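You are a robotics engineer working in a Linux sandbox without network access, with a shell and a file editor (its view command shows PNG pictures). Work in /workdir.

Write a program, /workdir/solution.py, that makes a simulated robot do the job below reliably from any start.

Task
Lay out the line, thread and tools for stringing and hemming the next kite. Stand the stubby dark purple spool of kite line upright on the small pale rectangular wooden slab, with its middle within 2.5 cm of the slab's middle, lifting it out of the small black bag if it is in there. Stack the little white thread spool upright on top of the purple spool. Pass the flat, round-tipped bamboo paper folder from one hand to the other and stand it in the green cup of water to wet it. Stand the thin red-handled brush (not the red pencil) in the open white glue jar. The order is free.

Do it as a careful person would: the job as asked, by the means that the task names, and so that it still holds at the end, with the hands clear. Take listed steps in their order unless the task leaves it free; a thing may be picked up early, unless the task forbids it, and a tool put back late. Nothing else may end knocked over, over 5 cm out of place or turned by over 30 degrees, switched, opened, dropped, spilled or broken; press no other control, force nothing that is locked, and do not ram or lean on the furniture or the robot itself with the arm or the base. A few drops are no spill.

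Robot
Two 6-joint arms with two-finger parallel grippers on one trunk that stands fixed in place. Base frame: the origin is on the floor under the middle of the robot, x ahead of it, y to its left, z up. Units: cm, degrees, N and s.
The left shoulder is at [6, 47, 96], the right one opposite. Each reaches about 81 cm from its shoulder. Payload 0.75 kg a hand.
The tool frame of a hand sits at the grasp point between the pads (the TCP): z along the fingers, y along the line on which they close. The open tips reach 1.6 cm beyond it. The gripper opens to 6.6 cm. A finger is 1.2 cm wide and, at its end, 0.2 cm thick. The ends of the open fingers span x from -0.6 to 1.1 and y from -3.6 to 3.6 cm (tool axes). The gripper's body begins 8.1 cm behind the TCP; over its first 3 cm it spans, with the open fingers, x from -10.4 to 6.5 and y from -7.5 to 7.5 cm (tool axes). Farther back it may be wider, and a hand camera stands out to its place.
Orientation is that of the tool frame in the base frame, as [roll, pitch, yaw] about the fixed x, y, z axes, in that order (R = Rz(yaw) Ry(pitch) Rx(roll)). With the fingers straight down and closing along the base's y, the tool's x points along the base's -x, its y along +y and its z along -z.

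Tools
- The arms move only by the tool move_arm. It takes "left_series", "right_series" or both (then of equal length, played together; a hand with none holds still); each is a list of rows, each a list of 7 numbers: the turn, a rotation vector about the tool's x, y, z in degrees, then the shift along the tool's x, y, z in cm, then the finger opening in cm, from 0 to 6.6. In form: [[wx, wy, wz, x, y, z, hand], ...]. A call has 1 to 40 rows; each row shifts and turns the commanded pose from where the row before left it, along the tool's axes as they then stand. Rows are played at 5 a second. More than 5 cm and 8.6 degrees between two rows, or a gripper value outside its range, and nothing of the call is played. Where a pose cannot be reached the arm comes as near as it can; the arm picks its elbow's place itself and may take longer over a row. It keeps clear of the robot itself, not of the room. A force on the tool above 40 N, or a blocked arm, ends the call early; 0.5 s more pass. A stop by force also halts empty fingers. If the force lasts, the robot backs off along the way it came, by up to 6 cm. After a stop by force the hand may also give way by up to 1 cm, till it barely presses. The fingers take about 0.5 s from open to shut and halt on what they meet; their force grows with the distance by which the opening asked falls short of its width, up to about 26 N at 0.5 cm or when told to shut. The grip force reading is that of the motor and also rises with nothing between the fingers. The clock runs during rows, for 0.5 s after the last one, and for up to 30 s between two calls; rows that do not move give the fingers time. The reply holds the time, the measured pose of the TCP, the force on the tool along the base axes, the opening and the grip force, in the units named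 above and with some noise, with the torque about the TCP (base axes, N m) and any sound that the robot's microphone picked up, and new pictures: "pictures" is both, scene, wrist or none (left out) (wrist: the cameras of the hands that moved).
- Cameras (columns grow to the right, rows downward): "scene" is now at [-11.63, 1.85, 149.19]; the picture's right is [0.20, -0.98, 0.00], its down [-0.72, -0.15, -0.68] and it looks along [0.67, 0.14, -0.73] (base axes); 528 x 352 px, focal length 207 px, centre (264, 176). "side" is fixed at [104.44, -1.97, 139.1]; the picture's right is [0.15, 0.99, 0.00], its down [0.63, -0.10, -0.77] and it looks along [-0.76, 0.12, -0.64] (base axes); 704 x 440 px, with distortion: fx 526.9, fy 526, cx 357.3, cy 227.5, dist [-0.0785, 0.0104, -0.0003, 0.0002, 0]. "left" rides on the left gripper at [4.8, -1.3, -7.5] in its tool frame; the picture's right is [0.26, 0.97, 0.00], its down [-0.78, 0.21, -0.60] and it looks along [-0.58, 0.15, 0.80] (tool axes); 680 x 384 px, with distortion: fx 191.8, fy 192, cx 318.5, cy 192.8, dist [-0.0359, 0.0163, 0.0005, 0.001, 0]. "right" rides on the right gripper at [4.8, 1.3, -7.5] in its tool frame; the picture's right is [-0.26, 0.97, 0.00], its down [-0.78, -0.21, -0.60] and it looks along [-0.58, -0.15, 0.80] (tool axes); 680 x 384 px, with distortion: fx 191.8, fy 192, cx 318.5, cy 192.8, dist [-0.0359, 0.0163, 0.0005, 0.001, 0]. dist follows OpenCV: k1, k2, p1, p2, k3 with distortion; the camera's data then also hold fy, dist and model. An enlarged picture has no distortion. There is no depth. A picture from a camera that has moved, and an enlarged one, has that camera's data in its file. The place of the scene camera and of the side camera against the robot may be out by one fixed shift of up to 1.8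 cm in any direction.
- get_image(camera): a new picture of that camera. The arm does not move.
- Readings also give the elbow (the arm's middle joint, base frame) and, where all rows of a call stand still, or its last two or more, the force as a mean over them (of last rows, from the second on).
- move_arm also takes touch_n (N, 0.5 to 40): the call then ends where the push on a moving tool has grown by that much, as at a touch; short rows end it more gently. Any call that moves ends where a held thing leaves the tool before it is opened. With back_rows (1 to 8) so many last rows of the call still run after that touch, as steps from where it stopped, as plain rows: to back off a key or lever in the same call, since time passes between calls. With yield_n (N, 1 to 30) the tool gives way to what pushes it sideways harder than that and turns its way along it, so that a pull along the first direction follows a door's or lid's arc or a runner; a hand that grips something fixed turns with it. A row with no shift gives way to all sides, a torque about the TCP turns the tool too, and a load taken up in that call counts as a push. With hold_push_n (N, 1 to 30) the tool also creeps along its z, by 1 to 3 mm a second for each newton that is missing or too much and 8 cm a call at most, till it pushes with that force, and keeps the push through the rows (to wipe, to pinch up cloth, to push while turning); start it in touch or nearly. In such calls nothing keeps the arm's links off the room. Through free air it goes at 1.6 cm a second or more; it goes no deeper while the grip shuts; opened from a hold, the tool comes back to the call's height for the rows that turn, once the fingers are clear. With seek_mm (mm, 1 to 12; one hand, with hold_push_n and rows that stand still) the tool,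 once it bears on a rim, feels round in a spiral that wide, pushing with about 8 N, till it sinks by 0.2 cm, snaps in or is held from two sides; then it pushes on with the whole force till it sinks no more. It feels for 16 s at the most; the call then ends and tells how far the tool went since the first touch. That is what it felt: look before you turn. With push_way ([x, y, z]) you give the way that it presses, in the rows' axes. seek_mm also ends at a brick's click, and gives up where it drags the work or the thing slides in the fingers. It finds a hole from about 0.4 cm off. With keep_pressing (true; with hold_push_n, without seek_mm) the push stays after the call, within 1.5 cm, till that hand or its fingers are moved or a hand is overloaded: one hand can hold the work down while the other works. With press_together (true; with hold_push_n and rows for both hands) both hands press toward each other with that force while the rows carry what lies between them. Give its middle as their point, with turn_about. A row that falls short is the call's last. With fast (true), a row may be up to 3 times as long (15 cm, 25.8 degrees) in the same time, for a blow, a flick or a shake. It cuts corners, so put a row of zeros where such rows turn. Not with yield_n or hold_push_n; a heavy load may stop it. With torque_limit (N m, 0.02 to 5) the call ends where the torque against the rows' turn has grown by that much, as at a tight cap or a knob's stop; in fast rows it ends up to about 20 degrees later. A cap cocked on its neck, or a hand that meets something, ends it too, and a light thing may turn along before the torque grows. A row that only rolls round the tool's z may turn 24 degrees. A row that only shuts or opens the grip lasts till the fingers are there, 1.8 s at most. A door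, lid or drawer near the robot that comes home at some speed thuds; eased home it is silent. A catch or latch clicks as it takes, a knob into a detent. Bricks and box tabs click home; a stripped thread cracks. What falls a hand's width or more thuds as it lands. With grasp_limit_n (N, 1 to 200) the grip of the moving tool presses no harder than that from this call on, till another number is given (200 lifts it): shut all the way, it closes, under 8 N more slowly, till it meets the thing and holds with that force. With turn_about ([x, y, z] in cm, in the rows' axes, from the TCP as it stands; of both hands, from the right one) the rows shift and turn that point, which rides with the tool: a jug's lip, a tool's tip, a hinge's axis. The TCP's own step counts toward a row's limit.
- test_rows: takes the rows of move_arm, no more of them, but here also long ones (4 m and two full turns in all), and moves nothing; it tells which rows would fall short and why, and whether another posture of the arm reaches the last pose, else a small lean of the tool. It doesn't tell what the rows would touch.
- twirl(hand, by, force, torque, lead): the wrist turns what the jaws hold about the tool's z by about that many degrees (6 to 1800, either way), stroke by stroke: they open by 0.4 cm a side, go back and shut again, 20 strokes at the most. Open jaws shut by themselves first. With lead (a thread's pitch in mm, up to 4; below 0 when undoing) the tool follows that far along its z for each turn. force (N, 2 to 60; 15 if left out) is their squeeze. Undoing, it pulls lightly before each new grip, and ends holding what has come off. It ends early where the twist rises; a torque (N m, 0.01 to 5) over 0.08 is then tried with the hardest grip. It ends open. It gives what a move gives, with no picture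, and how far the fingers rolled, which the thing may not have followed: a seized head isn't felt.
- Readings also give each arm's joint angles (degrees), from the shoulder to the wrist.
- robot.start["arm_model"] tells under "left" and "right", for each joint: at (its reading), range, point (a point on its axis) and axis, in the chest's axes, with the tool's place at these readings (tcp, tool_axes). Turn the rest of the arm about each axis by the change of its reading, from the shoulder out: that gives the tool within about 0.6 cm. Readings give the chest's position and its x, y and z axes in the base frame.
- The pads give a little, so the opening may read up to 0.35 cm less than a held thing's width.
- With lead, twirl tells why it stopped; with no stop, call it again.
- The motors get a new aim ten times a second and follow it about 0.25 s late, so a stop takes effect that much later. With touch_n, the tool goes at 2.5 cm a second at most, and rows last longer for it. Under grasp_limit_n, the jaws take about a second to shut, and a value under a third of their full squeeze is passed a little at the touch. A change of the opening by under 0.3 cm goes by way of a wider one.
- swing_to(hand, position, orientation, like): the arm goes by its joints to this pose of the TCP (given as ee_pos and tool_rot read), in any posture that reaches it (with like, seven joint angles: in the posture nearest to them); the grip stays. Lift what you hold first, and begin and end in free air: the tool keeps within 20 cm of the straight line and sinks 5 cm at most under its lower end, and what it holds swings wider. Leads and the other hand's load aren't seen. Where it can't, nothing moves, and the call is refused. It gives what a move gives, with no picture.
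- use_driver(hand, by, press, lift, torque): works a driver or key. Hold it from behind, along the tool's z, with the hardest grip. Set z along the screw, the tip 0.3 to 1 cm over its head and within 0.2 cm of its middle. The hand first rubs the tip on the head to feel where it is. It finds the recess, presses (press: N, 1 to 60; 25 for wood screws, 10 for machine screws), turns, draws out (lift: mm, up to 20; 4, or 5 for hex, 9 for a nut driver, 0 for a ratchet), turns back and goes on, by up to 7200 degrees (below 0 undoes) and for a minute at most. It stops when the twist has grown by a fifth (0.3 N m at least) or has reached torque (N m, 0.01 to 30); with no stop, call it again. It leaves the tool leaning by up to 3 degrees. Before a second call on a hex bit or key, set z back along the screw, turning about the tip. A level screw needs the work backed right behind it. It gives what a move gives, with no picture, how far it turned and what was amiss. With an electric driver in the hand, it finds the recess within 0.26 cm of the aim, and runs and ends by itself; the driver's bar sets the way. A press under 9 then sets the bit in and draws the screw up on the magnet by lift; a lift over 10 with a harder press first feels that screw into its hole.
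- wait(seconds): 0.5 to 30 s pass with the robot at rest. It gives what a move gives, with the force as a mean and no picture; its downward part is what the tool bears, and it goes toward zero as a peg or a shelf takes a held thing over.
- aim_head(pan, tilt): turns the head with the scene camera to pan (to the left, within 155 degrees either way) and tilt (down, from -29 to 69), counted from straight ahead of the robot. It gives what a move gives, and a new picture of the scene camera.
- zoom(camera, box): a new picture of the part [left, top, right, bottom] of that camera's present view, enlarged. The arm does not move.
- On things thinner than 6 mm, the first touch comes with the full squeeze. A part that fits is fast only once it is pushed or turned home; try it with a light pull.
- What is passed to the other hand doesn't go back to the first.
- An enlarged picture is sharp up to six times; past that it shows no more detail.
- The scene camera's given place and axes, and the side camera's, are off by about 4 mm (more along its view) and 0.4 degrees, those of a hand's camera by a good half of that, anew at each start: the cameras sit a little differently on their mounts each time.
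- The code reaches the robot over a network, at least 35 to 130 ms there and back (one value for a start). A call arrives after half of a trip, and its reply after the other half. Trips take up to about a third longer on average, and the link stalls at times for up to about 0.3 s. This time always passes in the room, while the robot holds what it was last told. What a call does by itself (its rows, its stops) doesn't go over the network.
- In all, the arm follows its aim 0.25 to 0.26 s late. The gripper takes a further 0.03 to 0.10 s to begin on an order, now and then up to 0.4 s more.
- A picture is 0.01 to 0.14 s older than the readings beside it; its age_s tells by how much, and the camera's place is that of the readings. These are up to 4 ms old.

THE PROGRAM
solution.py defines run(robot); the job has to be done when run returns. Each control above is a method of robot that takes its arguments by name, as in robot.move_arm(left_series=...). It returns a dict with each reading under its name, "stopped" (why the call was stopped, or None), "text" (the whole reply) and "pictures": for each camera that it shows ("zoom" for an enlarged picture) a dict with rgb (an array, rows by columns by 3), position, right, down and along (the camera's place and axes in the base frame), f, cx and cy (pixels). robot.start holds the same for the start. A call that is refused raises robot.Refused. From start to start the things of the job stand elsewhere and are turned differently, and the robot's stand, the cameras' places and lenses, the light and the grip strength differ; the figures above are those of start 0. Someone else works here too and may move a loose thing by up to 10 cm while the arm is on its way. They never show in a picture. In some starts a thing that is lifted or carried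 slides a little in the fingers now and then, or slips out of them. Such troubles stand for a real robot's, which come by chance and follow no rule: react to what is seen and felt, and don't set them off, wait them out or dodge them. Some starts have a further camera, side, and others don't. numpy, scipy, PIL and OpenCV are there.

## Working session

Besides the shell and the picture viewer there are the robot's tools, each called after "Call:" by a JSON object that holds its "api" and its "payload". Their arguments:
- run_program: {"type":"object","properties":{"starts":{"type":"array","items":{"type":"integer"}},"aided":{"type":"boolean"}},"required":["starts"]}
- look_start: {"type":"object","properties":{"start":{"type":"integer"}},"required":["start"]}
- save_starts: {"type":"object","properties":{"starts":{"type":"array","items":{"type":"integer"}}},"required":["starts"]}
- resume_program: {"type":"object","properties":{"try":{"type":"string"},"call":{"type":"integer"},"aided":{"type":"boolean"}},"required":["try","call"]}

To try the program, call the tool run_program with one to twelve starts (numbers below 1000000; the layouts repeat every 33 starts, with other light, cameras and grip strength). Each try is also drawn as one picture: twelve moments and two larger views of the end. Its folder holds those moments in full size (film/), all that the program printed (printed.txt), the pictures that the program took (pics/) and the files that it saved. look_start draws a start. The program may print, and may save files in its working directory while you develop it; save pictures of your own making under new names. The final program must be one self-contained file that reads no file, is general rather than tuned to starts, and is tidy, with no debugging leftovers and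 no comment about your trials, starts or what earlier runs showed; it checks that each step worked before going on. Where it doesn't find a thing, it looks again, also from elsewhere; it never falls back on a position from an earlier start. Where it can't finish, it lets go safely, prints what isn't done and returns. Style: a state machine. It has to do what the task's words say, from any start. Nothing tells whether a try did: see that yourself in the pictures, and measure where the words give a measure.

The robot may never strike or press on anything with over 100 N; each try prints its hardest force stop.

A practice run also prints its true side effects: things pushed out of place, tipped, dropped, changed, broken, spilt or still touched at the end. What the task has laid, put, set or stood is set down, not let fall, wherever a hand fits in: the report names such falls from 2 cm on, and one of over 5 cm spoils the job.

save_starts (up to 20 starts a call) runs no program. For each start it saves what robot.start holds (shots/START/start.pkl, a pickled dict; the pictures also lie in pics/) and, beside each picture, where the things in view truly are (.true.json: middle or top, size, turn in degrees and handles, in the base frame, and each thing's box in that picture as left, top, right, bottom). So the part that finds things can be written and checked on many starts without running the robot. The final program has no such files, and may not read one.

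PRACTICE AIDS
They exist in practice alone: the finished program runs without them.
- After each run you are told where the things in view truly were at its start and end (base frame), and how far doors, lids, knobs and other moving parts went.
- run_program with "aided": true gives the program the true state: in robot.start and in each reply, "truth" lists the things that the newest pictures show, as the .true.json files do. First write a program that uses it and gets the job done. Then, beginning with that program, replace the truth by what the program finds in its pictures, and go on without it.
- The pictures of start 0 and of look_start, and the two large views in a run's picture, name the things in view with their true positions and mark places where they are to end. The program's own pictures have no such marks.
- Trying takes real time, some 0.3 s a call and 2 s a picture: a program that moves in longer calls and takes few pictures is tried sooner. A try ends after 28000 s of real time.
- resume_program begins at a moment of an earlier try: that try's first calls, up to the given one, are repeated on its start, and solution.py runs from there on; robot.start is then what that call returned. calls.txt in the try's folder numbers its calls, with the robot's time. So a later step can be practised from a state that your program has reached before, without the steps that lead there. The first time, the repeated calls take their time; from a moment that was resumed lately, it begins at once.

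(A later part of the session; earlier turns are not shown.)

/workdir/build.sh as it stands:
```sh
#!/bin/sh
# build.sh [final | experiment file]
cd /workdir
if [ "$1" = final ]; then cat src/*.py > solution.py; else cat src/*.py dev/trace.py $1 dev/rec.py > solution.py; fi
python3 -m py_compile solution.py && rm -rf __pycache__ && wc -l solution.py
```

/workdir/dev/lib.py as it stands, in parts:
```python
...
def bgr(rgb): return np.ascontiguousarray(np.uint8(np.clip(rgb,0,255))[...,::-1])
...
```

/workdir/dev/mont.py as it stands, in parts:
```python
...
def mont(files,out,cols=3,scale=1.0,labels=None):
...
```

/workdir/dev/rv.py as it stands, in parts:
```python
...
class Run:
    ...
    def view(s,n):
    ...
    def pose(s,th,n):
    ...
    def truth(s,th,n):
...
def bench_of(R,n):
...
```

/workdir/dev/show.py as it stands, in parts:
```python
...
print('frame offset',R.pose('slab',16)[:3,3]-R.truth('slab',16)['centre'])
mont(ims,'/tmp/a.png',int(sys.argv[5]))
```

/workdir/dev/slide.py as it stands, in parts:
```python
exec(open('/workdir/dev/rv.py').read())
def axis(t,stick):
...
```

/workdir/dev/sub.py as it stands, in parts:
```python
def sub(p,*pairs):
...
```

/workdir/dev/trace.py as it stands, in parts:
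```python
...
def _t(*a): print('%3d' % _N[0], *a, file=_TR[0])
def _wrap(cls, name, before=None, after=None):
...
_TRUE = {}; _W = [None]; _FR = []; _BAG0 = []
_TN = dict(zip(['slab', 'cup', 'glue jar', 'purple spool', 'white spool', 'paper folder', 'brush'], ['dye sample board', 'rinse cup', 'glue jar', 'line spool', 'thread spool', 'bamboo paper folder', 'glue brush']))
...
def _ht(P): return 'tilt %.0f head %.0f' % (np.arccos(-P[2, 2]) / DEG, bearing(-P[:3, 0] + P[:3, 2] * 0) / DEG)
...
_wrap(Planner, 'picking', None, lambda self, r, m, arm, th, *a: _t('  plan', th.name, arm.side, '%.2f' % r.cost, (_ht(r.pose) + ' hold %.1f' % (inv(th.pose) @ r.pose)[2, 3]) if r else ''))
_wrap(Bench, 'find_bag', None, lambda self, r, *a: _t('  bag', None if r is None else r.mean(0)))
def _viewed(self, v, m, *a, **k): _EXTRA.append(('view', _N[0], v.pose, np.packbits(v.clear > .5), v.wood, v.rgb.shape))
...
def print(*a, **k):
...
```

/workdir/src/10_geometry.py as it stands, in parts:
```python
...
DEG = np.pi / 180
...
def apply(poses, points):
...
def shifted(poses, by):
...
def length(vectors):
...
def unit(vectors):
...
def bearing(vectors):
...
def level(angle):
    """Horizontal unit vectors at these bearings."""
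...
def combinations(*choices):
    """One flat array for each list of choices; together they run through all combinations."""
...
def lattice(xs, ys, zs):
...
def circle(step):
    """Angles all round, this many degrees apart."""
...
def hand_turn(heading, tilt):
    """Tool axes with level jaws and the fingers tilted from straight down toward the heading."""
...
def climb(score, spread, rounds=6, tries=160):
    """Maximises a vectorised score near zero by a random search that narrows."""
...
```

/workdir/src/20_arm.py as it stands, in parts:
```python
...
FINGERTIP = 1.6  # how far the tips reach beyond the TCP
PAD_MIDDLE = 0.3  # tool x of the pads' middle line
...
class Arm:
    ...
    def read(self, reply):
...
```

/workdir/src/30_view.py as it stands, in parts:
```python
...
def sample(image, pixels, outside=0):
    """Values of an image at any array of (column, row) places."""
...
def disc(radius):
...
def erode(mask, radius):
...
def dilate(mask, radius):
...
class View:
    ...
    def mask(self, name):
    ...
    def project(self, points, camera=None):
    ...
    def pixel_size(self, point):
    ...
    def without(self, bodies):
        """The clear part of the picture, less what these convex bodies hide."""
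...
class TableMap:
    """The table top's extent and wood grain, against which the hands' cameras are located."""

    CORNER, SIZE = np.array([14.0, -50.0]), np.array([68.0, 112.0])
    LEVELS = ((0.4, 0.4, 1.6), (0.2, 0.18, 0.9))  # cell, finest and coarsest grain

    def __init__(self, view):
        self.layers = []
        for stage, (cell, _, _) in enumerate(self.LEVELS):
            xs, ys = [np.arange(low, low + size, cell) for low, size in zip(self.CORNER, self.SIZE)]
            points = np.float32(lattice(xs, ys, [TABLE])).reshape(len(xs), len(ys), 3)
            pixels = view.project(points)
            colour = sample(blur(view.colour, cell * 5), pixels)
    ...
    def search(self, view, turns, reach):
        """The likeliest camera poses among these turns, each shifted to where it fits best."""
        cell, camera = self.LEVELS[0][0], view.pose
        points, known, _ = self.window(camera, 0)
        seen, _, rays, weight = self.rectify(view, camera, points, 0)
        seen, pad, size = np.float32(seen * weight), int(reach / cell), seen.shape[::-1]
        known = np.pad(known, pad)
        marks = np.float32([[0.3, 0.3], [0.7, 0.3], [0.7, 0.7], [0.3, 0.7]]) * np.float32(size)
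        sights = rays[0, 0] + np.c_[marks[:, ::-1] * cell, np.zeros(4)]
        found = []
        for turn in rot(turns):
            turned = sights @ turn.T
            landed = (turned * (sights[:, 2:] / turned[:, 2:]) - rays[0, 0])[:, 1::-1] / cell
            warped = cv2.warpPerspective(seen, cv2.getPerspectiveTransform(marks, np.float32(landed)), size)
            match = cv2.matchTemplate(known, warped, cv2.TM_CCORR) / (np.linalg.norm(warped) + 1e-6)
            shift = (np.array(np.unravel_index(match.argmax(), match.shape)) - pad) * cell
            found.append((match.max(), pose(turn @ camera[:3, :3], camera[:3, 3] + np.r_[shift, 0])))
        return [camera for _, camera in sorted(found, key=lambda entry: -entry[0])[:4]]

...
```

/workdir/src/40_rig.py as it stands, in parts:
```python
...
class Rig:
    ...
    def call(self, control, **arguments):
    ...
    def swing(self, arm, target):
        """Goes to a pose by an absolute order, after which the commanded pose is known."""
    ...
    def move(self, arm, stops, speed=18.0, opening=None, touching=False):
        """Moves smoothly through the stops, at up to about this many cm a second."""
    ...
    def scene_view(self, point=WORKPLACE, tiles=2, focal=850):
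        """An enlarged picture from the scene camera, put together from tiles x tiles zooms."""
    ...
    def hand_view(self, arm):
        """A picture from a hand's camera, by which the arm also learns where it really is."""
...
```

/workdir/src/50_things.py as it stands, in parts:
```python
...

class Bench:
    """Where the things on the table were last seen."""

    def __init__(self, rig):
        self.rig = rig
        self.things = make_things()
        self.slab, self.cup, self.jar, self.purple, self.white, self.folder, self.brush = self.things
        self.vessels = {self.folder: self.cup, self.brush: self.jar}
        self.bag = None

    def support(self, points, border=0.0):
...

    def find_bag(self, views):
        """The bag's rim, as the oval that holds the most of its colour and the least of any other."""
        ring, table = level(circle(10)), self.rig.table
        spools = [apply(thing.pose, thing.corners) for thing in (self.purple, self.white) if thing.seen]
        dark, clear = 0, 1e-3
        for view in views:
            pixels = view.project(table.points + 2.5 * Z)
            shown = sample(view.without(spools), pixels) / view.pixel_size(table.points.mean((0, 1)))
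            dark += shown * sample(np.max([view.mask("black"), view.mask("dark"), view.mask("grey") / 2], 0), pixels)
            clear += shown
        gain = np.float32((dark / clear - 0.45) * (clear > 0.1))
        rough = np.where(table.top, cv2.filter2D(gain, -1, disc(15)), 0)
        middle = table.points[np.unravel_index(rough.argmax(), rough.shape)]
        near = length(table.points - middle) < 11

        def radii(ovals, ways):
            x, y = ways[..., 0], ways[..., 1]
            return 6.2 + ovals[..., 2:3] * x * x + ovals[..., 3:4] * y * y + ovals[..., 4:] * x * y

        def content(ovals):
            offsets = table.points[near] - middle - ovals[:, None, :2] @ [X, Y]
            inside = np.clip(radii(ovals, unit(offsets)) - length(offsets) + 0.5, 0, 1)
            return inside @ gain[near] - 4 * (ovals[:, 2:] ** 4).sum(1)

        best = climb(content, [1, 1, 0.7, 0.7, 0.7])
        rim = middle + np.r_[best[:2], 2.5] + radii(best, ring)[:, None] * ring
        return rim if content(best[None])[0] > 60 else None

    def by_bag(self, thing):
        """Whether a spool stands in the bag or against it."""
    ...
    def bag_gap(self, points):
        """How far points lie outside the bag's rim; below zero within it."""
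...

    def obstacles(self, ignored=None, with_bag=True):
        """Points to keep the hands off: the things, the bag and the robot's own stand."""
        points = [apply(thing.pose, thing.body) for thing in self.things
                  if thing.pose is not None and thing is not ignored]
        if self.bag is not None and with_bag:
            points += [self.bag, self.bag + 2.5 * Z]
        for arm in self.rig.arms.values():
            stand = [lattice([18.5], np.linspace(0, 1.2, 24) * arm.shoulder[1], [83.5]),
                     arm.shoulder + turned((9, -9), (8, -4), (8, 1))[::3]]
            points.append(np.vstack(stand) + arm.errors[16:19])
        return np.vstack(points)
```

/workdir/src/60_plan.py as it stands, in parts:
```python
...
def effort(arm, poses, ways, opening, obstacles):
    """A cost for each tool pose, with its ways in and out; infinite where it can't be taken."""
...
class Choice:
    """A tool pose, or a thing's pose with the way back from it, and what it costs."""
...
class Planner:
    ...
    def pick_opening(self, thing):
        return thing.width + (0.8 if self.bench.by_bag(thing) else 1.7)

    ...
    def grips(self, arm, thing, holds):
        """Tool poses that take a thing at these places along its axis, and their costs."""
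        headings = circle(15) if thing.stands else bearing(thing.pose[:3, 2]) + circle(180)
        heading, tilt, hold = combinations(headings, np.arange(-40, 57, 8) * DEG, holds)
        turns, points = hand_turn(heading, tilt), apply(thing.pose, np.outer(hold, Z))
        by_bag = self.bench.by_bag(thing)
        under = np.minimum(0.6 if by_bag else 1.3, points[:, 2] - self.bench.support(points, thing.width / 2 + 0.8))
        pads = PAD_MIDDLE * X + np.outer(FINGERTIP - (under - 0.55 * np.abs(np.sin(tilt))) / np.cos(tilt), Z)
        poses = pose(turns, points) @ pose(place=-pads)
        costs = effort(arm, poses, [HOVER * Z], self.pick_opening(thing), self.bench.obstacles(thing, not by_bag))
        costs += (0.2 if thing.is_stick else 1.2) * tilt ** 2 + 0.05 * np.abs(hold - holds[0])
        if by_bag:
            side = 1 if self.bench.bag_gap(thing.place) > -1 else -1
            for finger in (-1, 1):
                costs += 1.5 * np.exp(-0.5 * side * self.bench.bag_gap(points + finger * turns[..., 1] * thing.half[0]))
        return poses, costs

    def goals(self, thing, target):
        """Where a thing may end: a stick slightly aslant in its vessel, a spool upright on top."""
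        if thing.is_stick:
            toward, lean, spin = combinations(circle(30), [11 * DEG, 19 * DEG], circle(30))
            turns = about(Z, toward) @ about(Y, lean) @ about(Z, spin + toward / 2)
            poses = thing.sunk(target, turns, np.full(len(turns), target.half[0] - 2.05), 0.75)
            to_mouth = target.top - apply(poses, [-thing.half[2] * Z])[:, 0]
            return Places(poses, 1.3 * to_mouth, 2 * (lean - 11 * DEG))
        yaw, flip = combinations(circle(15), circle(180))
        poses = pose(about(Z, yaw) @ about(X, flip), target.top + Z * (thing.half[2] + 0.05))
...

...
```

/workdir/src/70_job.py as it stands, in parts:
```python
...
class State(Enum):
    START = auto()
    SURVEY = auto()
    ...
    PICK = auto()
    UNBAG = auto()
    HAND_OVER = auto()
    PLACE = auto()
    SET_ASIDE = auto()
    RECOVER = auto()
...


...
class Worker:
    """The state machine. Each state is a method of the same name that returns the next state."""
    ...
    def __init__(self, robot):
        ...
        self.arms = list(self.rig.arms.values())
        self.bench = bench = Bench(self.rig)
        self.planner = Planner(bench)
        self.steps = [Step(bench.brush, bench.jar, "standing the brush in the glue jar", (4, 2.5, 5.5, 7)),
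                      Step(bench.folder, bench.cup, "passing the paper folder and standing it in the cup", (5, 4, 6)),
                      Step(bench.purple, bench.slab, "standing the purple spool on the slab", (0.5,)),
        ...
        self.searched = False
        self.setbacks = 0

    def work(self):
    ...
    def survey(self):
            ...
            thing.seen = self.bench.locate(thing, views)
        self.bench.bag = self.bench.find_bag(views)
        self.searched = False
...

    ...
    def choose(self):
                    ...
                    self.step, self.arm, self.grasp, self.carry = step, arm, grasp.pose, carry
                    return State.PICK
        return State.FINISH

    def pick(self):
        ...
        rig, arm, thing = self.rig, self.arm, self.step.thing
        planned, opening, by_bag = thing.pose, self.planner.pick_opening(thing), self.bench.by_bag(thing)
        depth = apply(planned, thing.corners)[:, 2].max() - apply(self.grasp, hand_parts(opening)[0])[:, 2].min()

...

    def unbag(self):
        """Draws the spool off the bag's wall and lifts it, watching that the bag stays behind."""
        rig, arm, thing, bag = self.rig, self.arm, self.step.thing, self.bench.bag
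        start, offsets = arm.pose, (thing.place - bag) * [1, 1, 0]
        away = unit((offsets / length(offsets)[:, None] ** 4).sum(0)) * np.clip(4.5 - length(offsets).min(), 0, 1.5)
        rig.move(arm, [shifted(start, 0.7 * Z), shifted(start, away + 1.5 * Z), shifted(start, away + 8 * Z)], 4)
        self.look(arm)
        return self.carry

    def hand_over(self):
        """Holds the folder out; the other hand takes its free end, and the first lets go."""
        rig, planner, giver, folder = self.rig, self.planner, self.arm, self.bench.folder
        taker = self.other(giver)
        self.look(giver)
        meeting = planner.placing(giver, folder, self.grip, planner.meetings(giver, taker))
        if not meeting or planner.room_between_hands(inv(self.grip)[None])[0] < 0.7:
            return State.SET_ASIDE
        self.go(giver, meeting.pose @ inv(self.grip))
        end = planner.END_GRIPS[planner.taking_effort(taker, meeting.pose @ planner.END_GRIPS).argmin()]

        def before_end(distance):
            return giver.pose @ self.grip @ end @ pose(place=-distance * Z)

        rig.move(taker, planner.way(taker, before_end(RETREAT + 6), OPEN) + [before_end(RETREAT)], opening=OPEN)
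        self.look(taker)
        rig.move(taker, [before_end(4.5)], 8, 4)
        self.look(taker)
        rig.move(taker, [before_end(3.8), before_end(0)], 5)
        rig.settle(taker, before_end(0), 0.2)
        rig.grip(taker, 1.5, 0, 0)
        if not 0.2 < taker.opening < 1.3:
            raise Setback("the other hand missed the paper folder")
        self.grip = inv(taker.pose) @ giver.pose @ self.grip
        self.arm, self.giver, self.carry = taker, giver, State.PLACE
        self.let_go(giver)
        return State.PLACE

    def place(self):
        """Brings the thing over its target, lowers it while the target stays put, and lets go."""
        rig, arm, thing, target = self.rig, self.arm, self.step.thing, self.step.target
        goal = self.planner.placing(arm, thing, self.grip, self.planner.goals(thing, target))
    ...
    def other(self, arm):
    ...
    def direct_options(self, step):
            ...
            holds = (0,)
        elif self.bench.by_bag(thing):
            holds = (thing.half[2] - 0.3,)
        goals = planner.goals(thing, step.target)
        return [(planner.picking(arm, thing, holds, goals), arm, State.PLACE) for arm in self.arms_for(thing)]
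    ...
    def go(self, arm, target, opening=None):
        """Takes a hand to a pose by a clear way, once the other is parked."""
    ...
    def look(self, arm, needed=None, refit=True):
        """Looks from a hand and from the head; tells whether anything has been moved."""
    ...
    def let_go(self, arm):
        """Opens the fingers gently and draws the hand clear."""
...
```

```bash
cd /workdir; cat > /tmp/v.py <<'E'
exec(open('/workdir/dev/rv.py').read())
ims=[];rows=[]
for d in sorted(glob.glob('/workdir/runs/009*')+glob.glob('/workdir/runs/010*')):
    R=Run(d.split('/')[-1]);B=bench_of(R,16);rim=B.find_bag([R.view(n) for n in (15,10,11)]);B.bag=rim
    b0=np.array(R.truth('bag',16)['centre']);off=B.purple.place-R.truth('purple',16)['centre']
    pts=rim.mean(0)+lattice(*[np.arange(-12,12,.4)]*2,[0]).reshape(60,60,3);gap=B.bag_gap(pts)
    def bm(n):
        v=R.view(n);sp=B.purple.corners*1.05+R.truth('purple',n)['centre']+off;px=v.project(pts)
        return sample(np.max([v.mask("black"),v.mask("dark"),v.mask("grey")/2],0),px),sample(v.without([sp]),px)
    d0,c0=bm(15)
    for n in sorted(R.vinfo):
        if n>35 and R.log[n-1][0]=='zoom' and R.truth('purple',n)['centre'][2]>76 and R.truth('purple',n)['centre'][2]<83:
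            d1,c1=bm(n);d2,c2=bm(n-1);db=R.truth('bag',n)['centre']-b0
            ch=(np.abs(d1-d0)*c0*c1)>.6;ch=dilate(erode(ch,1),1)
            gone=((d1<.3)&(c1>.9)&(gap<0)&(gap>-2)).sum()*.16;new=((d1>.7)&(c1>.9)&(gap>.8)&(gap<5)).sum()*.16
            hg=((d2<.3)&(c2>.9)&(gap<0)&(gap>-2)).sum()*.16;hn=((d2>.7)&(c2>.9)&(gap>.8)&(gap<5)).sum()*.16
            s='%s %d lift %.0f'%(R.name[1:3]+R.name[-3:],n,R.truth('purple',n)['centre'][2]-73.8)
            rows.append((db[2],'%s %s ch %.0f | gone %.0f new %.0f | hand %.0f %.0f'%(s,db,ch.sum()*.16,gone,new,hg,hn)))
            if db[2]>.5 or length(db)>.4:
                im=np.hstack([bgr(np.dstack([d1,d0,.6*(1-c0*c1)])*255)[::-1,::-1],bgr(np.dstack([d2,gap<0,.6*(1-c2)])*255)[::-1,::-1]])
                im=cv2.resize(im,None,fx=2,fy=2);cv2.putText(im,s+' dz %.1f'%db[2],(2,10),0,.35,(255,255,255));ims.append(im)
for r in sorted(rows): print(r[1])
mont(ims,'/tmp/a.png',5)
E
python3 /tmp/v.py
```

```text
09156 39 lift 7 [ 0.00 -0.50 -0.50] ch 1 | gone 9 new 5 | hand 9 3
10142 53 lift 4 [ 0.40 -5.10 -0.30] ch 20 | gone 15 new 12 | hand 18 12
10142 56 lift 8 [ 0.40 -5.10 -0.30] ch 48 | gone 27 new 27 | hand 26 16
09139 62 lift 6 [-2.00  3.10 -0.10] ch 41 | gone 14 new 40 | hand 25 23
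10157 112 lift 3 [ 3.00  2.50 -0.10] ch 47 | gone 17 new 27 | hand 24 2
10157 115 lift 7 [ 3.00  2.50 -0.10] ch 54 | gone 27 new 25 | hand 24 3
09134 38 lift 6 [ 0.40  0.80  0.00] ch 4 | gone 17 new 7 | hand 13 4
09150 38 lift 7 [ 0.30 -1.40  0.00] ch 21 | gone 23 new 4 | hand 13 1
10138 38 lift 3 [-0.40 -0.30  0.00] ch 0 | gone 7 new 5 | hand 8 3
10138 41 lift 7 [-0.40 -0.30  0.00] ch 0 | gone 12 new 5 | hand 6 2
10140 40 lift 3 [ 0.00  0.00  0.00] ch 0 | gone 5 new 1 | hand 16 1
10140 43 lift 7 [ 0.00  0.00  0.00] ch 0 | gone 7 new 2 | hand 17 5
10141 38 lift 3 [ 0.20 -0.10  0.00] ch 0 | gone 5 new 3 | hand 19 3
10141 41 lift 6 [ 0.10 -0.10  0.00] ch 0 | gone 6 new 1 | hand 21 4
10143 39 lift 3 [ 0.00  0.00  0.00] ch 0 | gone 6 new 1 | hand 17 1
10143 42 lift 7 [ 0.00  0.00  0.00] ch 0 | gone 7 new 2 | hand 25 2
10147 38 lift 3 [ 0.00  0.00  0.00] ch 0 | gone 7 new 3 | hand 8 4
10147 41 lift 7 [ 0.00  0.00  0.00] ch 0 | gone 8 new 2 | hand 9 3
10148 40 lift 3 [ 0.00  0.00  0.00] ch 0 | gone 5 new 2 | hand 18 2
10148 43 lift 6 [ 0.00  0.00  0.00] ch 0 | gone 7 new 3 | hand 15 3
10149 40 lift 3 [ 0.00  0.00  0.00] ch 0 | gone 4 new 4 | hand 9 3
10149 43 lift 7 [ 0.00  0.00  0.00] ch 0 | gone 6 new 4 | hand 14 5
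10151 43 lift 3 [ 0.00  0.00  0.00] ch 2 | gone 7 new 6 | hand 8 4
10151 46 lift 7 [ 0.00  0.00  0.00] ch 0 | gone 7 new 7 | hand 10 1
10153 52 lift 4 [-1.70 -1.40  0.00] ch 19 | gone 14 new 19 | hand 12 10
10153 55 lift 7 [-1.70 -1.40  0.00] ch 23 | gone 17 new 19 | hand 9 11
10154 38 lift 3 [ 0.00 -0.10  0.00] ch 0 | gone 5 new 5 | hand 1 1
10154 41 lift 7 [ 0.00 -0.10  0.00] ch 0 | gone 7 new 4 | hand 3 1
10153 40 lift 4 [-1.10 -1.00  1.40] ch 6 | gone 10 new 3 | hand 4 2
10157 40 lift 3 [-0.60  0.40  1.50] ch 0 | gone 7 new 3 | hand 9 2
10157 76 lift 4 [ 1.00  2.10  1.80] ch 32 | gone 16 new 16 | hand 18 1
09138 42 lift 7 [-0.90 -1.30  3.10] ch 15 | gone 31 new 4 | hand 10 1
09153 40 lift 7 [-0.70 -1.00  3.30] ch 10 | gone 31 new 3 | hand 15 2
09157 40 lift 8 [-1.30 -1.60  3.90] ch 59 | gone 40 new 22 | hand 11 2
10142 40 lift 4 [-1.20 -1.50  4.00] ch 10 | gone 12 new 1 | hand 9 8
09142 41 lift 8 [-1.60 -0.10  4.80] ch 26 | gone 29 new 3 | hand 40 3
```

View /tmp/a.png

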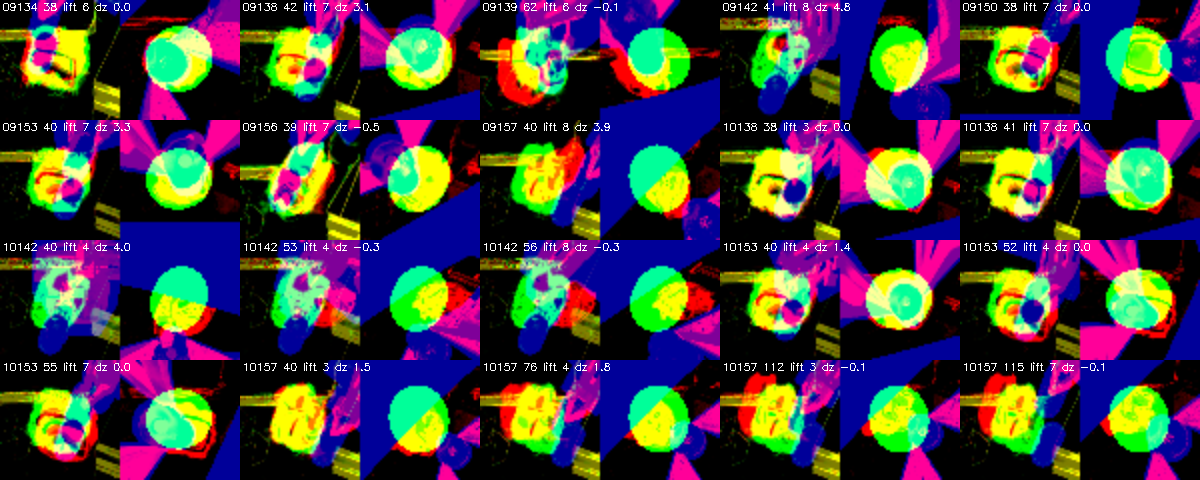

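```bash
cd /workdir; python3 - <<'E'
exec(open('dev/sub.py').read())
sub('src/50_things.py',
(('    def find_bag','    def obstacles'),''),
('        self.bag = None\n','        self.bag = Bag(rig)\n'),
('''        if self.bag is not None and with_bag:
            points += [self.bag, self.bag + 2.5 * Z]
''','''        if with_bag and self.bag.rim is not None:
            points += [self.bag.rim, self.bag.rim + Bag.WAIST * Z]
'''),
('class Bench:','''class Bag:
    """The limp black bag, known by an oval round its waist."""

    RADIUS, WAIST = 6.2, 2.5

    def __init__(self, rig):
        self.rig = rig
        self.rim = self.place = self.home = None

    def chart(self, views, hiding):
        """A map of the table: above zero where the bag shows, below where not, zero where hidden."""
        points, dark, clear = self.rig.table.points + self.WAIST * Z, 0, 1e-3
        for view in views:
            pixels = view.project(points)
            shown = sample(view.without(hiding), pixels) / view.pixel_size(points.mean((0, 1)))
            dark += shown * sample(np.max([view.mask("black"), view.mask("dark"), view.mask("grey") / 2], 0), pixels)
            clear += shown
        return np.float32((dark / clear - 0.45) * (clear > 0.1))

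    def locate(self, views, hiding):
        """Finds the oval that holds the most of the bag's colour and the least of any other."""
        table, chart = self.rig.table, self.chart(views, hiding)
        rough = np.where(table.top, cv2.filter2D(chart, -1, disc(self.RADIUS / table.CELL)), 0)
        middle = table.points[np.unravel_index(rough.argmax(), rough.shape)]
        near = length(table.points - middle) < 1.8 * self.RADIUS

        def radii(ovals, ways):
            x, y = ways[..., 0], ways[..., 1]
            return self.RADIUS + ovals[..., 2:3] * x * x + ovals[..., 3:4] * y * y + ovals[..., 4:] * x * y

        def content(ovals):
            offsets = table.points[near] - middle - ovals[:, None, :2] @ [X, Y]
            inside = np.clip(radii(ovals, unit(offsets)) - length(offsets) + 0.5, 0, 1)
            return inside @ chart[near] - 4 * (ovals[:, 2:] ** 4).sum(1)

        best, ring = climb(content, [1, 1, 0.7, 0.7, 0.7]), level(circle(10))
        if content(best[None])[0] > 60:
            self.place = middle + np.r_[best[:2], self.WAIST]
            self.rim = self.place + radii(best, ring)[:, None] * ring
            self.home = self.place if self.home is None else self.home

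    def stirred(self, before, after):
        """Whether it has moved between two charts."""
        return dilate(erode(before * after < -0.08, 1), 1).sum() * self.rig.table.CELL ** 2 > 3

    def astray(self):
        return self.rim is not None and length(self.place - self.home) > 2.5

    def gap(self, points):
        """How far points lie outside it; below zero within it."""
        normals = unit(np.cross(np.roll(self.rim, -1, 0) - np.roll(self.rim, 1, 0), Z))
        return ((points - self.place) @ normals.T - ((self.rim - self.place) * normals).sum(1)).max(-1)

    def touches(self, thing):
        """Whether a spool stands in it or against it."""
        return (self.rim is not None and not thing.is_stick and thing.stands
                and self.gap(thing.place) < thing.half[0] + 0.5)


class Bench:'''))
sub('src/30_view.py',('''    LEVELS = ((0.4, 0.4, 1.6), (0.2, 0.18, 0.9))''','''    CELL = 0.4
    LEVELS = ((CELL, 0.4, 1.6), (CELL / 2, 0.18, 0.9))'''),('self.LEVELS[0][0], view.pose','self.CELL, view.pose'))
sub('src/60_plan.py',('(0.8 if self.bench.by_bag(thing) else 1.7)','(0.8 if self.bench.bag.touches(thing) else 1.7)'),
('''        by_bag = self.bench.by_bag(thing)
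''','''        bag, by_bag = self.bench.bag, self.bench.bag.touches(thing)
'''),
(('            side = 1 if self.bench.bag_gap','        return poses, costs'),'''            side = 1 if bag.gap(thing.place) > -0.8 else -1  # both fingers belong on the spool's side of the wall
            for finger in (-1, 1):
                costs += 1.5 * np.exp(-0.5 * side * bag.gap(points + finger * turns[..., 1] * thing.half[0]))
            for jaws in self.snagged:
                costs += 1.5 * (turns[..., 1] @ jaws) ** 8
'''),
('''        self.bench = bench

''','''        self.bench = bench
        self.snagged = []  # the lines on which the jaws closed when the bag came along

'''),
('''    def goals(self''','''    def poking(self, arm, tips, headings, opening, ways, ignored=None):
        """The best tool pose that brings the fingertips to a point by the bag, and on by these ways."""
        heading, veer, tilt = combinations(headings, np.arange(-30, 31, 15) * DEG, np.arange(-40, 41, 10) * DEG)
        poses = pose(hand_turn(heading + veer, tilt), tips) @ pose(place=[-PAD_MIDDLE, 0, -FINGERTIP])
        costs = effort(arm, poses, ways, opening, self.bench.obstacles(ignored, False)) + 3 * veer ** 2 + 2 * tilt ** 2
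        return Choice(costs.min(), poses[costs.argmin()])

    def goals(self'''))
sub('src/70_job.py',
('    UNBAG = auto()\n','    UNBAG = auto()\n    UNSNAG = auto()\n    RETURN_BAG = auto()\n'),
('self.bench.bag = self.bench.find_bag(views)','''spools = [thing for thing in (self.bench.purple, self.bench.white) if thing.seen]
        self.bench.bag.locate(views, [apply(thing.pose, thing.corners) for thing in spools])'''),
('self.planner.pick_opening(thing), self.bench.by_bag(thing)','self.planner.pick_opening(thing), self.bench.bag.touches(thing)'),
('''        elif self.bench.by_bag(thing):
            holds = (thing.half[2] - 0.3,)
''','''        elif self.bench.bag.touches(thing):  # the nearer the bag's wall, the shallower the grip
            holds = (np.clip(2.9 - abs(self.bench.bag.gap(thing.place) + 0.5), 0.2, 1.5),)
'''),
('''                    return State.PICK
        return State.FINISH
''','''                    return State.PICK
        return State.RETURN_BAG if self.bench.bag.astray() and self.bag_pushes < 3 else State.FINISH
'''),
('        self.setbacks = 0\n','        self.setbacks = self.bag_pushes = 0\n'),
(('    def unbag','    def hand_over'),'''    def unbag(self):
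        """Lifts the spool over the bag's rim and sways it. If the bag sways too, it sets it back."""
        rig, arm, thing, bag = self.rig, self.arm, self.step.thing, self.bench.bag
        start, charts = arm.pose, []
        for way in (6.5 * Z, 7 * Z + 2.5 * Y, 7 * Z):
            rig.move(arm, [shifted(start, way)], 4)
            view = rig.scene_view(bag.place, tiles=1, focal=1000)
            charts.append(bag.chart([view], [apply(arm.pose @ self.grip, thing.corners)]))
            if len(charts) > 1 and not bag.stirred(*charts[-2:]):
                return self.carry
        rig.move(arm, [start], 4, touching=True)
        self.let_go(arm)
        self.planner.snagged.append(start[:3, 1])
        return State.UNSNAG

    def unsnag(self):
        """Slides one open finger down between the spool and the bag, to part them."""
        rig, arm, thing, bag = self.rig, self.arm, self.step.thing, self.bench.bag
        self.look(arm, thing)
        opening, across = thing.width + 1.2, bearing(thing.place - bag.place) + circle(180) + 90 * DEG
        poke = self.planner.poking(arm, thing.top - 2.5 * Z, across, opening, [6 * Z], thing)
        if poke:
            self.go(arm, shifted(poke.pose, 6 * Z), opening)
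            rig.move(arm, [poke.pose], 3)
            self.let_go(arm)
        return State.SURVEY

    def return_bag(self):
        """Draws the bag back to where it was, with the fingertips inside its wall."""
        bag, opening = self.bench.bag, 2.0
        self.bag_pushes += 1
        ahead = unit(bag.home - bag.place)
        tips, way = bag.place + 3 * ahead + (0.8 - Bag.WAIST) * Z, bag.home - bag.place + ahead
        poke, arm = min([(self.planner.poking(arm, tips, bearing(ahead) + circle(90), opening, [6 * Z, way]), arm)
                         for arm in self.arms], key=lambda option: option[0].cost)
        if poke:
            self.go(arm, shifted(poke.pose, 6 * Z), opening)
            self.rig.hand_view(arm)
            for stop in (0 * Z, way, way - ahead + 6 * Z):
                self.rig.move(arm, [shifted(poke.pose, stop)], 4)
        return State.SURVEY

'''))
sub('dev/trace.py',("_wrap(Bench, 'find_bag', None, lambda self, r, *a: _t('  bag', None if r is None else r.mean(0)))",
"""_wrap(Bag, 'locate', None, lambda self, r, *a: _t('  bag', self.place, self.rim is not None and self.place - self.home))
_wrap(Bag, 'stirred', None, lambda self, r, m, a, b: _t('  stirred', r, dilate(erode(a * b < -0.08, 1), 1).sum() * .16, _TRUE and _TRUE['small open bag']['centre'] - _BAG0[0]))
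_wrap(Planner, 'poking', None, lambda self, r, m, arm, *a: _t('  poke', arm.side, '%.2f' % r.cost, _ht(r.pose) if r else ''))"""))
E
cat > dev/exp_bag.py <<'E'


_init = Worker.__init__
def _i2(self, r):
    _init(self, r); self.steps = self.steps[2:3]
Worker.__init__ = _i2
E
cat > dev/quiet.py <<'E'


def _fin(self, *a):
    if not _TRUE: return
    T = {k: _TRUE[v] for k, v in zip('slab cup jar purple white folder brush'.split(), _TN.values())}
    def rel(a, b): return '%s %s t%d' % (a, np.round(np.subtract(T[a]['centre'], T[b]['centre']), 1).tolist(), T[a]['tilt'])
    print('|'.join(rel(*p) for p in (('purple', 'slab'), ('white', 'purple'), ('folder', 'cup'), ('brush', 'jar'))[:len(self.steps)]),
          'bag', np.round(_TRUE['small open bag']['centre'] - _BAG0[0], 1).tolist(), 'tries', [s.tries for s in self.steps], self.bag_pushes)
    try:
        self.rig.call('aim_head', pan=150.0, tilt=-25.0)
        for arm, s in zip(self.arms, (1, -1)):
            self.rig.swing(arm, pose(hand_turn(s * 40 * DEG, 70 * DEG), [42, s * 62, 116]))
            self.rig.swing(arm, pose(hand_turn(s * 80 * DEG, 100 * DEG), [20, s * 95, 125]))
    except Setback as e: _t(e)
_wrap(Worker, 'finish', None, _fin)
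E
sed -i 's|dev/trace.py $1|dev/trace.py $@|' build.sh; ./build.sh dev/exp_bag.py dev/quiet.py
```

```text
1725 solution.py
```

Call:
{"api": "run_program", "payload": {"starts": [175,190,186,172,208,223], "aided": true}}

```text
start 175: the program ran to its end; ended at 92 s after 61 calls; force stops 0; side effects: none; picture: runs/011_start175/film.png
truly, at the start (base frame, cm): line spool middle [47.0, -22.6, 73.8], turned 80.0 degrees; dye sample board middle [40.7, -4.7, 72.2], turned 80.0 degrees; thread spool middle [26.4, -5.6, 73.9], turned 169.0 degrees; bamboo paper folder middle [37.1, -28.4, 72.1], turned 179.0 degrees; rinse cup middle [44.3, 18.3, 76.1], turned 13.0 degrees; glue brush middle [28.0, 15.3, 72.1], turned -116.0 degrees; glue jar middle [52.5, 7.6, 76.4], turned -16.0 degrees; paper offcut middle [54.0, -8.7, 72.0], its own corners [[51.8, -4.8, 71.8], [52.8, -10.0, 72.2], [55.7, -13.0, 71.8], [54.9, -2.6, 71.8]], 100% lying open; small open bag middle [52.9, -23.4, 73.7]; paper offcut middle [57.2, -5.3, 71.9], its own corners [[55.0, -2.3, 71.8], [51.9, -4.6, 71.8], [60.8, -8.6, 71.8], [60.5, -5.3, 71.8]], 100% lying open; paper offcut middle [60.2, -2.0, 71.9], its own corners [[58.2, -0.7, 72.3], [58.5, -4.4, 71.9], [61.7, -5.5, 71.8], [61.8, 0.4, 71.8]], 100% lying open; paper offcut middle [53.5, -15.8, 72.0], its own corners [[49.9, -14.4, 71.8], [51.0, -17.0, 71.8], [54.4, -17.3, 72.1], [56.8, -14.5, 71.8]], 100% lying open; paper offcut middle [57.3, -13.5, 72.0], its own corners [[55.2, -12.7, 71.9], [55.7, -13.7, 71.9], [59.5, -15.0, 71.8], [58.1, -12.8, 71.8]], 100% lying open; paper offcut middle [59.7, -11.4, 72.0], its own corners [[59.2, -8.9, 71.8], [58.3, -13.0, 71.8], [60.8, -12.3, 72.0], [60.9, -10.3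, 71.8]], 100% lying open
truly, at the end (base frame, cm): line spool middle [40.6, -4.8, 74.7], turned 101.0 degrees; dye sample board middle [40.7, -4.7, 72.2], turned 80.0 degrees; thread spool middle [26.4, -5.6, 73.9], turned 169.0 degrees; bamboo paper folder middle [37.1, -28.4, 72.1], turned 179.0 degrees; rinse cup middle [44.3, 18.3, 76.1], turned 13.0 degrees; glue brush middle [28.0, 15.3, 72.1], turned -116.0 degrees; glue jar middle [52.5, 7.6, 76.4], turned -16.0 degrees
All done.
purple [-0.1, -0.1, 2.5] t0 bag [0.5, -0.5, 0.1] tries [1] 0

start 190: the program ran to its end; ended at 129 s after 95 calls; force stops 0; side effects: none; picture: runs/011_start190/film.png
truly, at the start (base frame, cm): line spool middle [52.1, -29.1, 73.8], turned -118.0 degrees; dye sample board middle [38.4, -3.7, 72.2], turned -178.0 degrees; thread spool middle [26.1, -7.0, 73.9], turned -82.0 degrees; bamboo paper folder middle [28.0, -21.0, 72.1], turned -93.0 degrees; rinse cup middle [32.7, 32.2, 76.1], turned 26.0 degrees; glue brush middle [27.4, 10.6, 72.1], turned -67.0 degrees; glue jar middle [55.3, 25.3, 76.4], turned -158.0 degrees; small open bag middle [55.7, -23.1, 73.7]; paper offcut middle [53.5, -15.8, 72.0], its own corners [[49.9, -14.4, 71.8], [51.0, -17.0, 71.8], [54.4, -17.3, 72.1], [56.8, -14.5, 71.8]], 100% lying open; paper offcut middle [54.0, -8.7, 72.0], its own corners [[51.8, -4.8, 71.8], [52.8, -10.0, 72.2], [55.7, -13.0, 71.8], [54.9, -2.6, 71.8]], 100% lying open; paper offcut middle [57.3, -13.5, 72.0], its own corners [[55.2, -12.7, 71.9], [55.7, -13.7, 71.9], [59.5, -15.0, 71.8], [58.1, -12.8, 71.8]], 100% lying open; paper offcut middle [57.2, -5.3, 71.9], its own corners [[55.0, -2.3, 71.8], [51.9, -4.6, 71.8], [60.8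, -8.6, 71.8], [60.5, -5.3, 71.8]], 100% lying open; paper offcut middle [59.7, -11.4, 72.0], its own corners [[59.2, -8.9, 71.8], [58.3, -13.0, 71.8], [60.8, -12.3, 72.0], [60.9, -10.3, 71.8]], 100% lying open; paper offcut middle [60.2, -2.0, 71.9], its own corners [[58.2, -0.7, 72.3], [58.5, -4.4, 71.9], [61.7, -5.5, 71.8], [61.8, 0.4, 71.8]], 100% lying open
truly, at the end (base frame, cm): line spool middle [38.5, -3.5, 74.7], turned -173.0 degrees; dye sample board middle [38.4, -3.7, 72.2], turned -178.0 degrees; thread spool middle [26.1, -7.0, 73.9], turned -82.0 degrees; bamboo paper folder middle [28.0, -21.0, 72.1], turned -93.0 degrees; rinse cup middle [32.7, 32.2, 76.1], turned 26.0 degrees; glue brush middle [27.4, 10.6, 72.1], turned -67.0 degrees; glue jar middle [55.3, 25.3, 76.4], turned -158.0 degrees
All done.
purple [0.1, 0.2, 2.5] t0 bag [-0.8, 0.5, -0.4] tries [2] 0

start 186: the program ran to its end; ended at 192 s after 108 calls; force stops 0; side effects: none; picture: runs/011_start186/film.png
truly, at the start (base frame, cm): line spool middle [52.5, -24.9, 73.8], turned 20.0 degrees; dye sample board middle [42.0, -5.6, 72.2], turned -96.0 degrees; thread spool middle [26.1, -12.6, 73.9], turned -90.0 degrees; bamboo paper folder middle [35.6, -22.2, 72.1], turned -177.0 degrees; rinse cup middle [42.2, 26.7, 76.1], turned 92.0 degrees; glue brush middle [44.1, 14.3, 72.1], turned -173.0 degrees; glue jar middle [57.0, 25.7, 76.4], turned 19.0 degrees; paper offcut middle [53.5, -15.8, 72.0], its own corners [[49.9, -14.4, 71.8], [51.0, -17.0, 71.8], [54.4, -17.3, 72.1], [56.8, -14.5, 71.8]], 100% lying open; small open bag middle [55.5, -22.8, 73.4]; paper offcut middle [54.0, -8.7, 72.0], its own corners [[51.8, -4.8, 71.8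], [52.8, -10.0, 72.2], [55.7, -13.0, 71.8], [54.9, -2.6, 71.8]], 100% lying open; paper offcut middle [57.3, -13.5, 72.0], its own corners [[55.2, -12.7, 71.9], [55.7, -13.7, 71.9], [59.5, -15.0, 71.8], [58.1, -12.8, 71.8]], 100% lying open; paper offcut middle [57.2, -5.3, 71.9], its own corners [[55.0, -2.3, 71.8], [51.9, -4.6, 71.8], [60.8, -8.6, 71.8], [60.5, -5.3, 71.8]], 100% lying open; paper offcut middle [59.7, -11.4, 72.0], its own corners [[59.2, -8.9, 71.8], [58.3, -13.0, 71.8], [60.8, -12.3, 72.0], [60.9, -10.3, 71.8]], 100% lying open; paper offcut middle [60.2, -2.0, 71.9], its own corners [[58.2, -0.7, 72.3], [58.5, -4.4, 71.9], [61.7, -5.5, 71.8], [61.8, 0.4, 71.8]], 100% lying open
truly, at the end (base frame, cm): line spool middle [41.9, -5.6, 74.7], turned 110.0 degrees; dye sample board middle [42.0, -5.6, 72.2], turned -96.0 degrees; thread spool middle [26.1, -12.6, 73.9], turned -90.0 degrees; bamboo paper folder middle [35.6, -22.2, 72.1], turned -177.0 degrees; rinse cup middle [42.2, 26.7, 76.1], turned 92.0 degrees; glue brush middle [44.1, 14.3, 72.1], turned -173.0 degrees; glue jar middle [57.0, 25.7, 76.4], turned 19.0 degrees
solution.py:1672: RuntimeWarning: invalid value encountered in arccos
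  def _ht(P): return 'tilt %.0f head %.0f' % (np.arccos(-P[2, 2]) / DEG, bearing(-P[:3, 0] + P[:3, 2] * 0) / DEG)
All done.
purple [-0.1, 0.0, 2.5] t0 bag [0.6, -0.3, 0.0] tries [2] 1

start 172: the program ran to its end; ended at 79 s after 60 calls; force stops 0; side effects: none; picture: runs/011_start172/film.png
truly, at the start (base frame, cm): line spool middle [67.5, -16.2, 73.9], turned 174.0 degrees; dye sample board middle [52.0, -3.4, 72.2], turned -135.0 degrees; thread spool middle [37.2, -10.6, 73.9], turned 56.0 degrees; bamboo paper folder middle [39.9, -26.8, 72.1], turned 162.0 degrees; rinse cup middle [48.5, 33.4, 76.1], turned 165.0 degrees; glue brush middle [49.1, 9.1, 72.1], turned -178.0 degrees; glue jar middle [67.0, 20.5, 76.4], turned 75.0 degrees; paper offcut middle [64.7, -11.5, 72.3], its own corners [[60.9, -11.9, 72.9], [62.7, -9.8, 73.0], [66.0, -10.2, 72.1], [67.6, -13.5, 71.8]], 100% lying open; small open bag middle [68.5, -14.0, 73.9]; paper offcut middle [64.0, -8.7, 72.0], its own corners [[61.8, -4.8, 71.8], [62.8, -10.0, 72.1], [65.7, -13.0, 71.8], [64.9, -2.6, 71.9]], 100% lying open
truly, at the end (base frame, cm): line spool middle [52.1, -3.6, 74.7], turned -149.0 degrees; dye sample board middle [52.0, -3.4, 72.2], turned -135.0 degrees; thread spool middle [37.2, -10.6, 73.9], turned 56.0 degrees; bamboo paper folder middle [39.9, -26.8, 72.1], turned 162.0 degrees; rinse cup middle [48.5, 33.4, 76.1], turned 165.0 degrees; glue brush middle [49.1, 9.1, 72.1], turned -178.0 degrees; glue jar middle [67.0, 20.5, 76.4], turned 75.0 degrees
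All done.
purple [0.1, -0.2, 2.5] t0 bag [-0.8, -1.0, -0.2] tries [1] 0

start 208: the program ran to its end; ended at 172 s after 106 calls; force stops 0; side effects: none; picture: runs/011_start208/film.png
truly, at the start (base frame, cm): line spool middle [47.0, -22.6, 73.8], turned 80.0 degrees; dye sample board middle [40.7, -4.7, 72.2], turned 80.0 degrees; thread spool middle [26.4, -5.6, 73.9], turned 169.0 degrees; bamboo paper folder middle [37.1, -28.4, 72.1], turned 179.0 degrees; rinse cup middle [44.3, 18.3, 76.1], turned 13.0 degrees; glue brush middle [28.0, 15.3, 72.1], turned -116.0 degrees; glue jar middle [52.5, 7.6, 76.4], turned -16.0 degrees; small open bag middle [52.9, -23.3, 73.7]; paper offcut middle [53.5, -15.8, 72.0], its own corners [[49.9, -14.4, 71.8], [51.0, -17.0, 71.8], [54.4, -17.3, 72.1], [56.8, -14.5, 71.8]], 100% lying open; paper offcut middle [54.0, -8.7, 72.0], its own corners [[51.8, -4.8, 71.8], [52.8, -10.0, 72.2], [55.7, -13.0, 71.8], [54.9, -2.6, 71.8]], 100% lying open; paper offcut middle [57.3, -13.5, 72.0], its own corners [[55.2, -12.7, 71.9], [55.7, -13.7, 71.9], [59.5, -15.0, 71.8], [58.1, -12.8, 71.8]], 100% lying open; paper offcut middle [59.7, -11.4, 72.0], its own corners [[59.2, -8.9, 71.8], [58.3, -13.0, 71.8], [60.8, -12.3, 72.0], [60.9, -10.3, 71.8]], 100% lying open; paper offcut middle [57.2, -5.3, 71.9], its own corners [[55.0, -2.3, 71.8], [51.9, -4.6, 71.8], [60.8, -8.6, 71.8], [60.5, -5.3, 71.8]], 100% lying open; paper offcut middle [60.2, -2.0, 71.9], its own corners [[58.2, -0.7, 72.3], [58.5, -4.4, 71.9], [61.7, -5.5, 71.8], [61.8, 0.4, 71.8]], 100% lying open
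truly, at the end (base frame, cm): line spool middle [40.6, -4.7, 74.7], turned -51.0 degrees; dye sample board middle [40.7, -4.7, 72.2], turned 80.0 degrees; thread spool middle [26.4, -5.6, 73.9], turned 169.0 degrees; bamboo paper folder middle [37.1, -28.4, 72.1], turned 179.0 degrees; rinse cup middle [44.3, 18.3, 76.1], turned 13.0 degrees; glue brush middle [28.0, 15.3, 72.1], turned -116.0 degrees; glue jar middle [52.5, 7.6, 76.4], turned -16.0 degrees
All done.
purple [-0.1, 0.0, 2.5] t0 bag [0.4, -2.4, -0.4] tries [2] 1

start 223: the program ran to its end; ended at 141 s after 95 calls; force stops 0; side effects: none; picture: runs/011_start223/film.png
truly, at the start (base frame, cm): line spool middle [52.2, -28.8, 73.8], turned -119.0 degrees; dye sample board middle [38.4, -3.7, 72.2], turned -178.0 degrees; thread spool middle [26.1, -7.0, 73.9], turned -82.0 degrees; bamboo paper folder middle [28.0, -21.0, 72.1], turned -93.0 degrees; rinse cup middle [32.7, 32.2, 76.1], turned 26.0 degrees; glue brush middle [27.4, 10.6, 72.1], turned -67.0 degrees; glue jar middle [55.3, 25.3, 76.4], turned -158.0 degrees; small open bag middle [55.8, -22.8, 73.7]; paper offcut middle [53.5, -15.8, 72.0], its own corners [[49.9, -14.4, 71.8], [51.0, -17.0, 71.8], [54.4, -17.3, 72.1], [56.8, -14.5, 71.8]], 100% lying open; paper offcut middle [54.0, -8.7, 72.0], its own corners [[51.8, -4.8, 71.8], [52.8, -10.0, 72.2], [55.7, -13.0, 71.8], [54.9, -2.6, 71.8]], 100% lying open; paper offcut middle [57.3, -13.5, 72.0], its own corners [[55.2, -12.7, 71.9], [55.7, -13.7, 71.9], [59.5, -14.9, 71.8], [58.1, -12.8, 71.8]], 100% lying open; paper offcut middle [59.7, -11.4, 72.0], its own corners [[59.2, -8.9, 71.8], [58.3, -13.0, 71.8], [60.8, -12.3, 72.0], [60.9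, -10.3, 71.8]], 100% lying open; paper offcut middle [57.2, -5.3, 71.9], its own corners [[55.0, -2.3, 71.8], [51.9, -4.5, 71.8], [60.8, -8.6, 71.8], [60.5, -5.3, 71.8]], 100% lying open; paper offcut middle [60.2, -2.0, 71.9], its own corners [[58.2, -0.7, 72.3], [58.5, -4.4, 71.9], [61.7, -5.5, 71.8], [61.8, 0.5, 71.8]], 100% lying open
truly, at the end (base frame, cm): line spool middle [38.5, -3.9, 74.7], turned -87.0 degrees; dye sample board middle [38.4, -3.7, 72.2], turned -178.0 degrees; thread spool middle [26.1, -7.0, 73.9], turned -82.0 degrees; bamboo paper folder middle [28.0, -21.0, 72.1], turned -93.0 degrees; rinse cup middle [32.7, 32.2, 76.1], turned 26.0 degrees; glue brush middle [27.4, 10.6, 72.1], turned -67.0 degrees; glue jar middle [55.3, 25.3, 76.4], turned -158.0 degrees
All done.
purple [0.1, -0.2, 2.5] t0 bag [0.5, -1.3, -0.1] tries [2] 0
```

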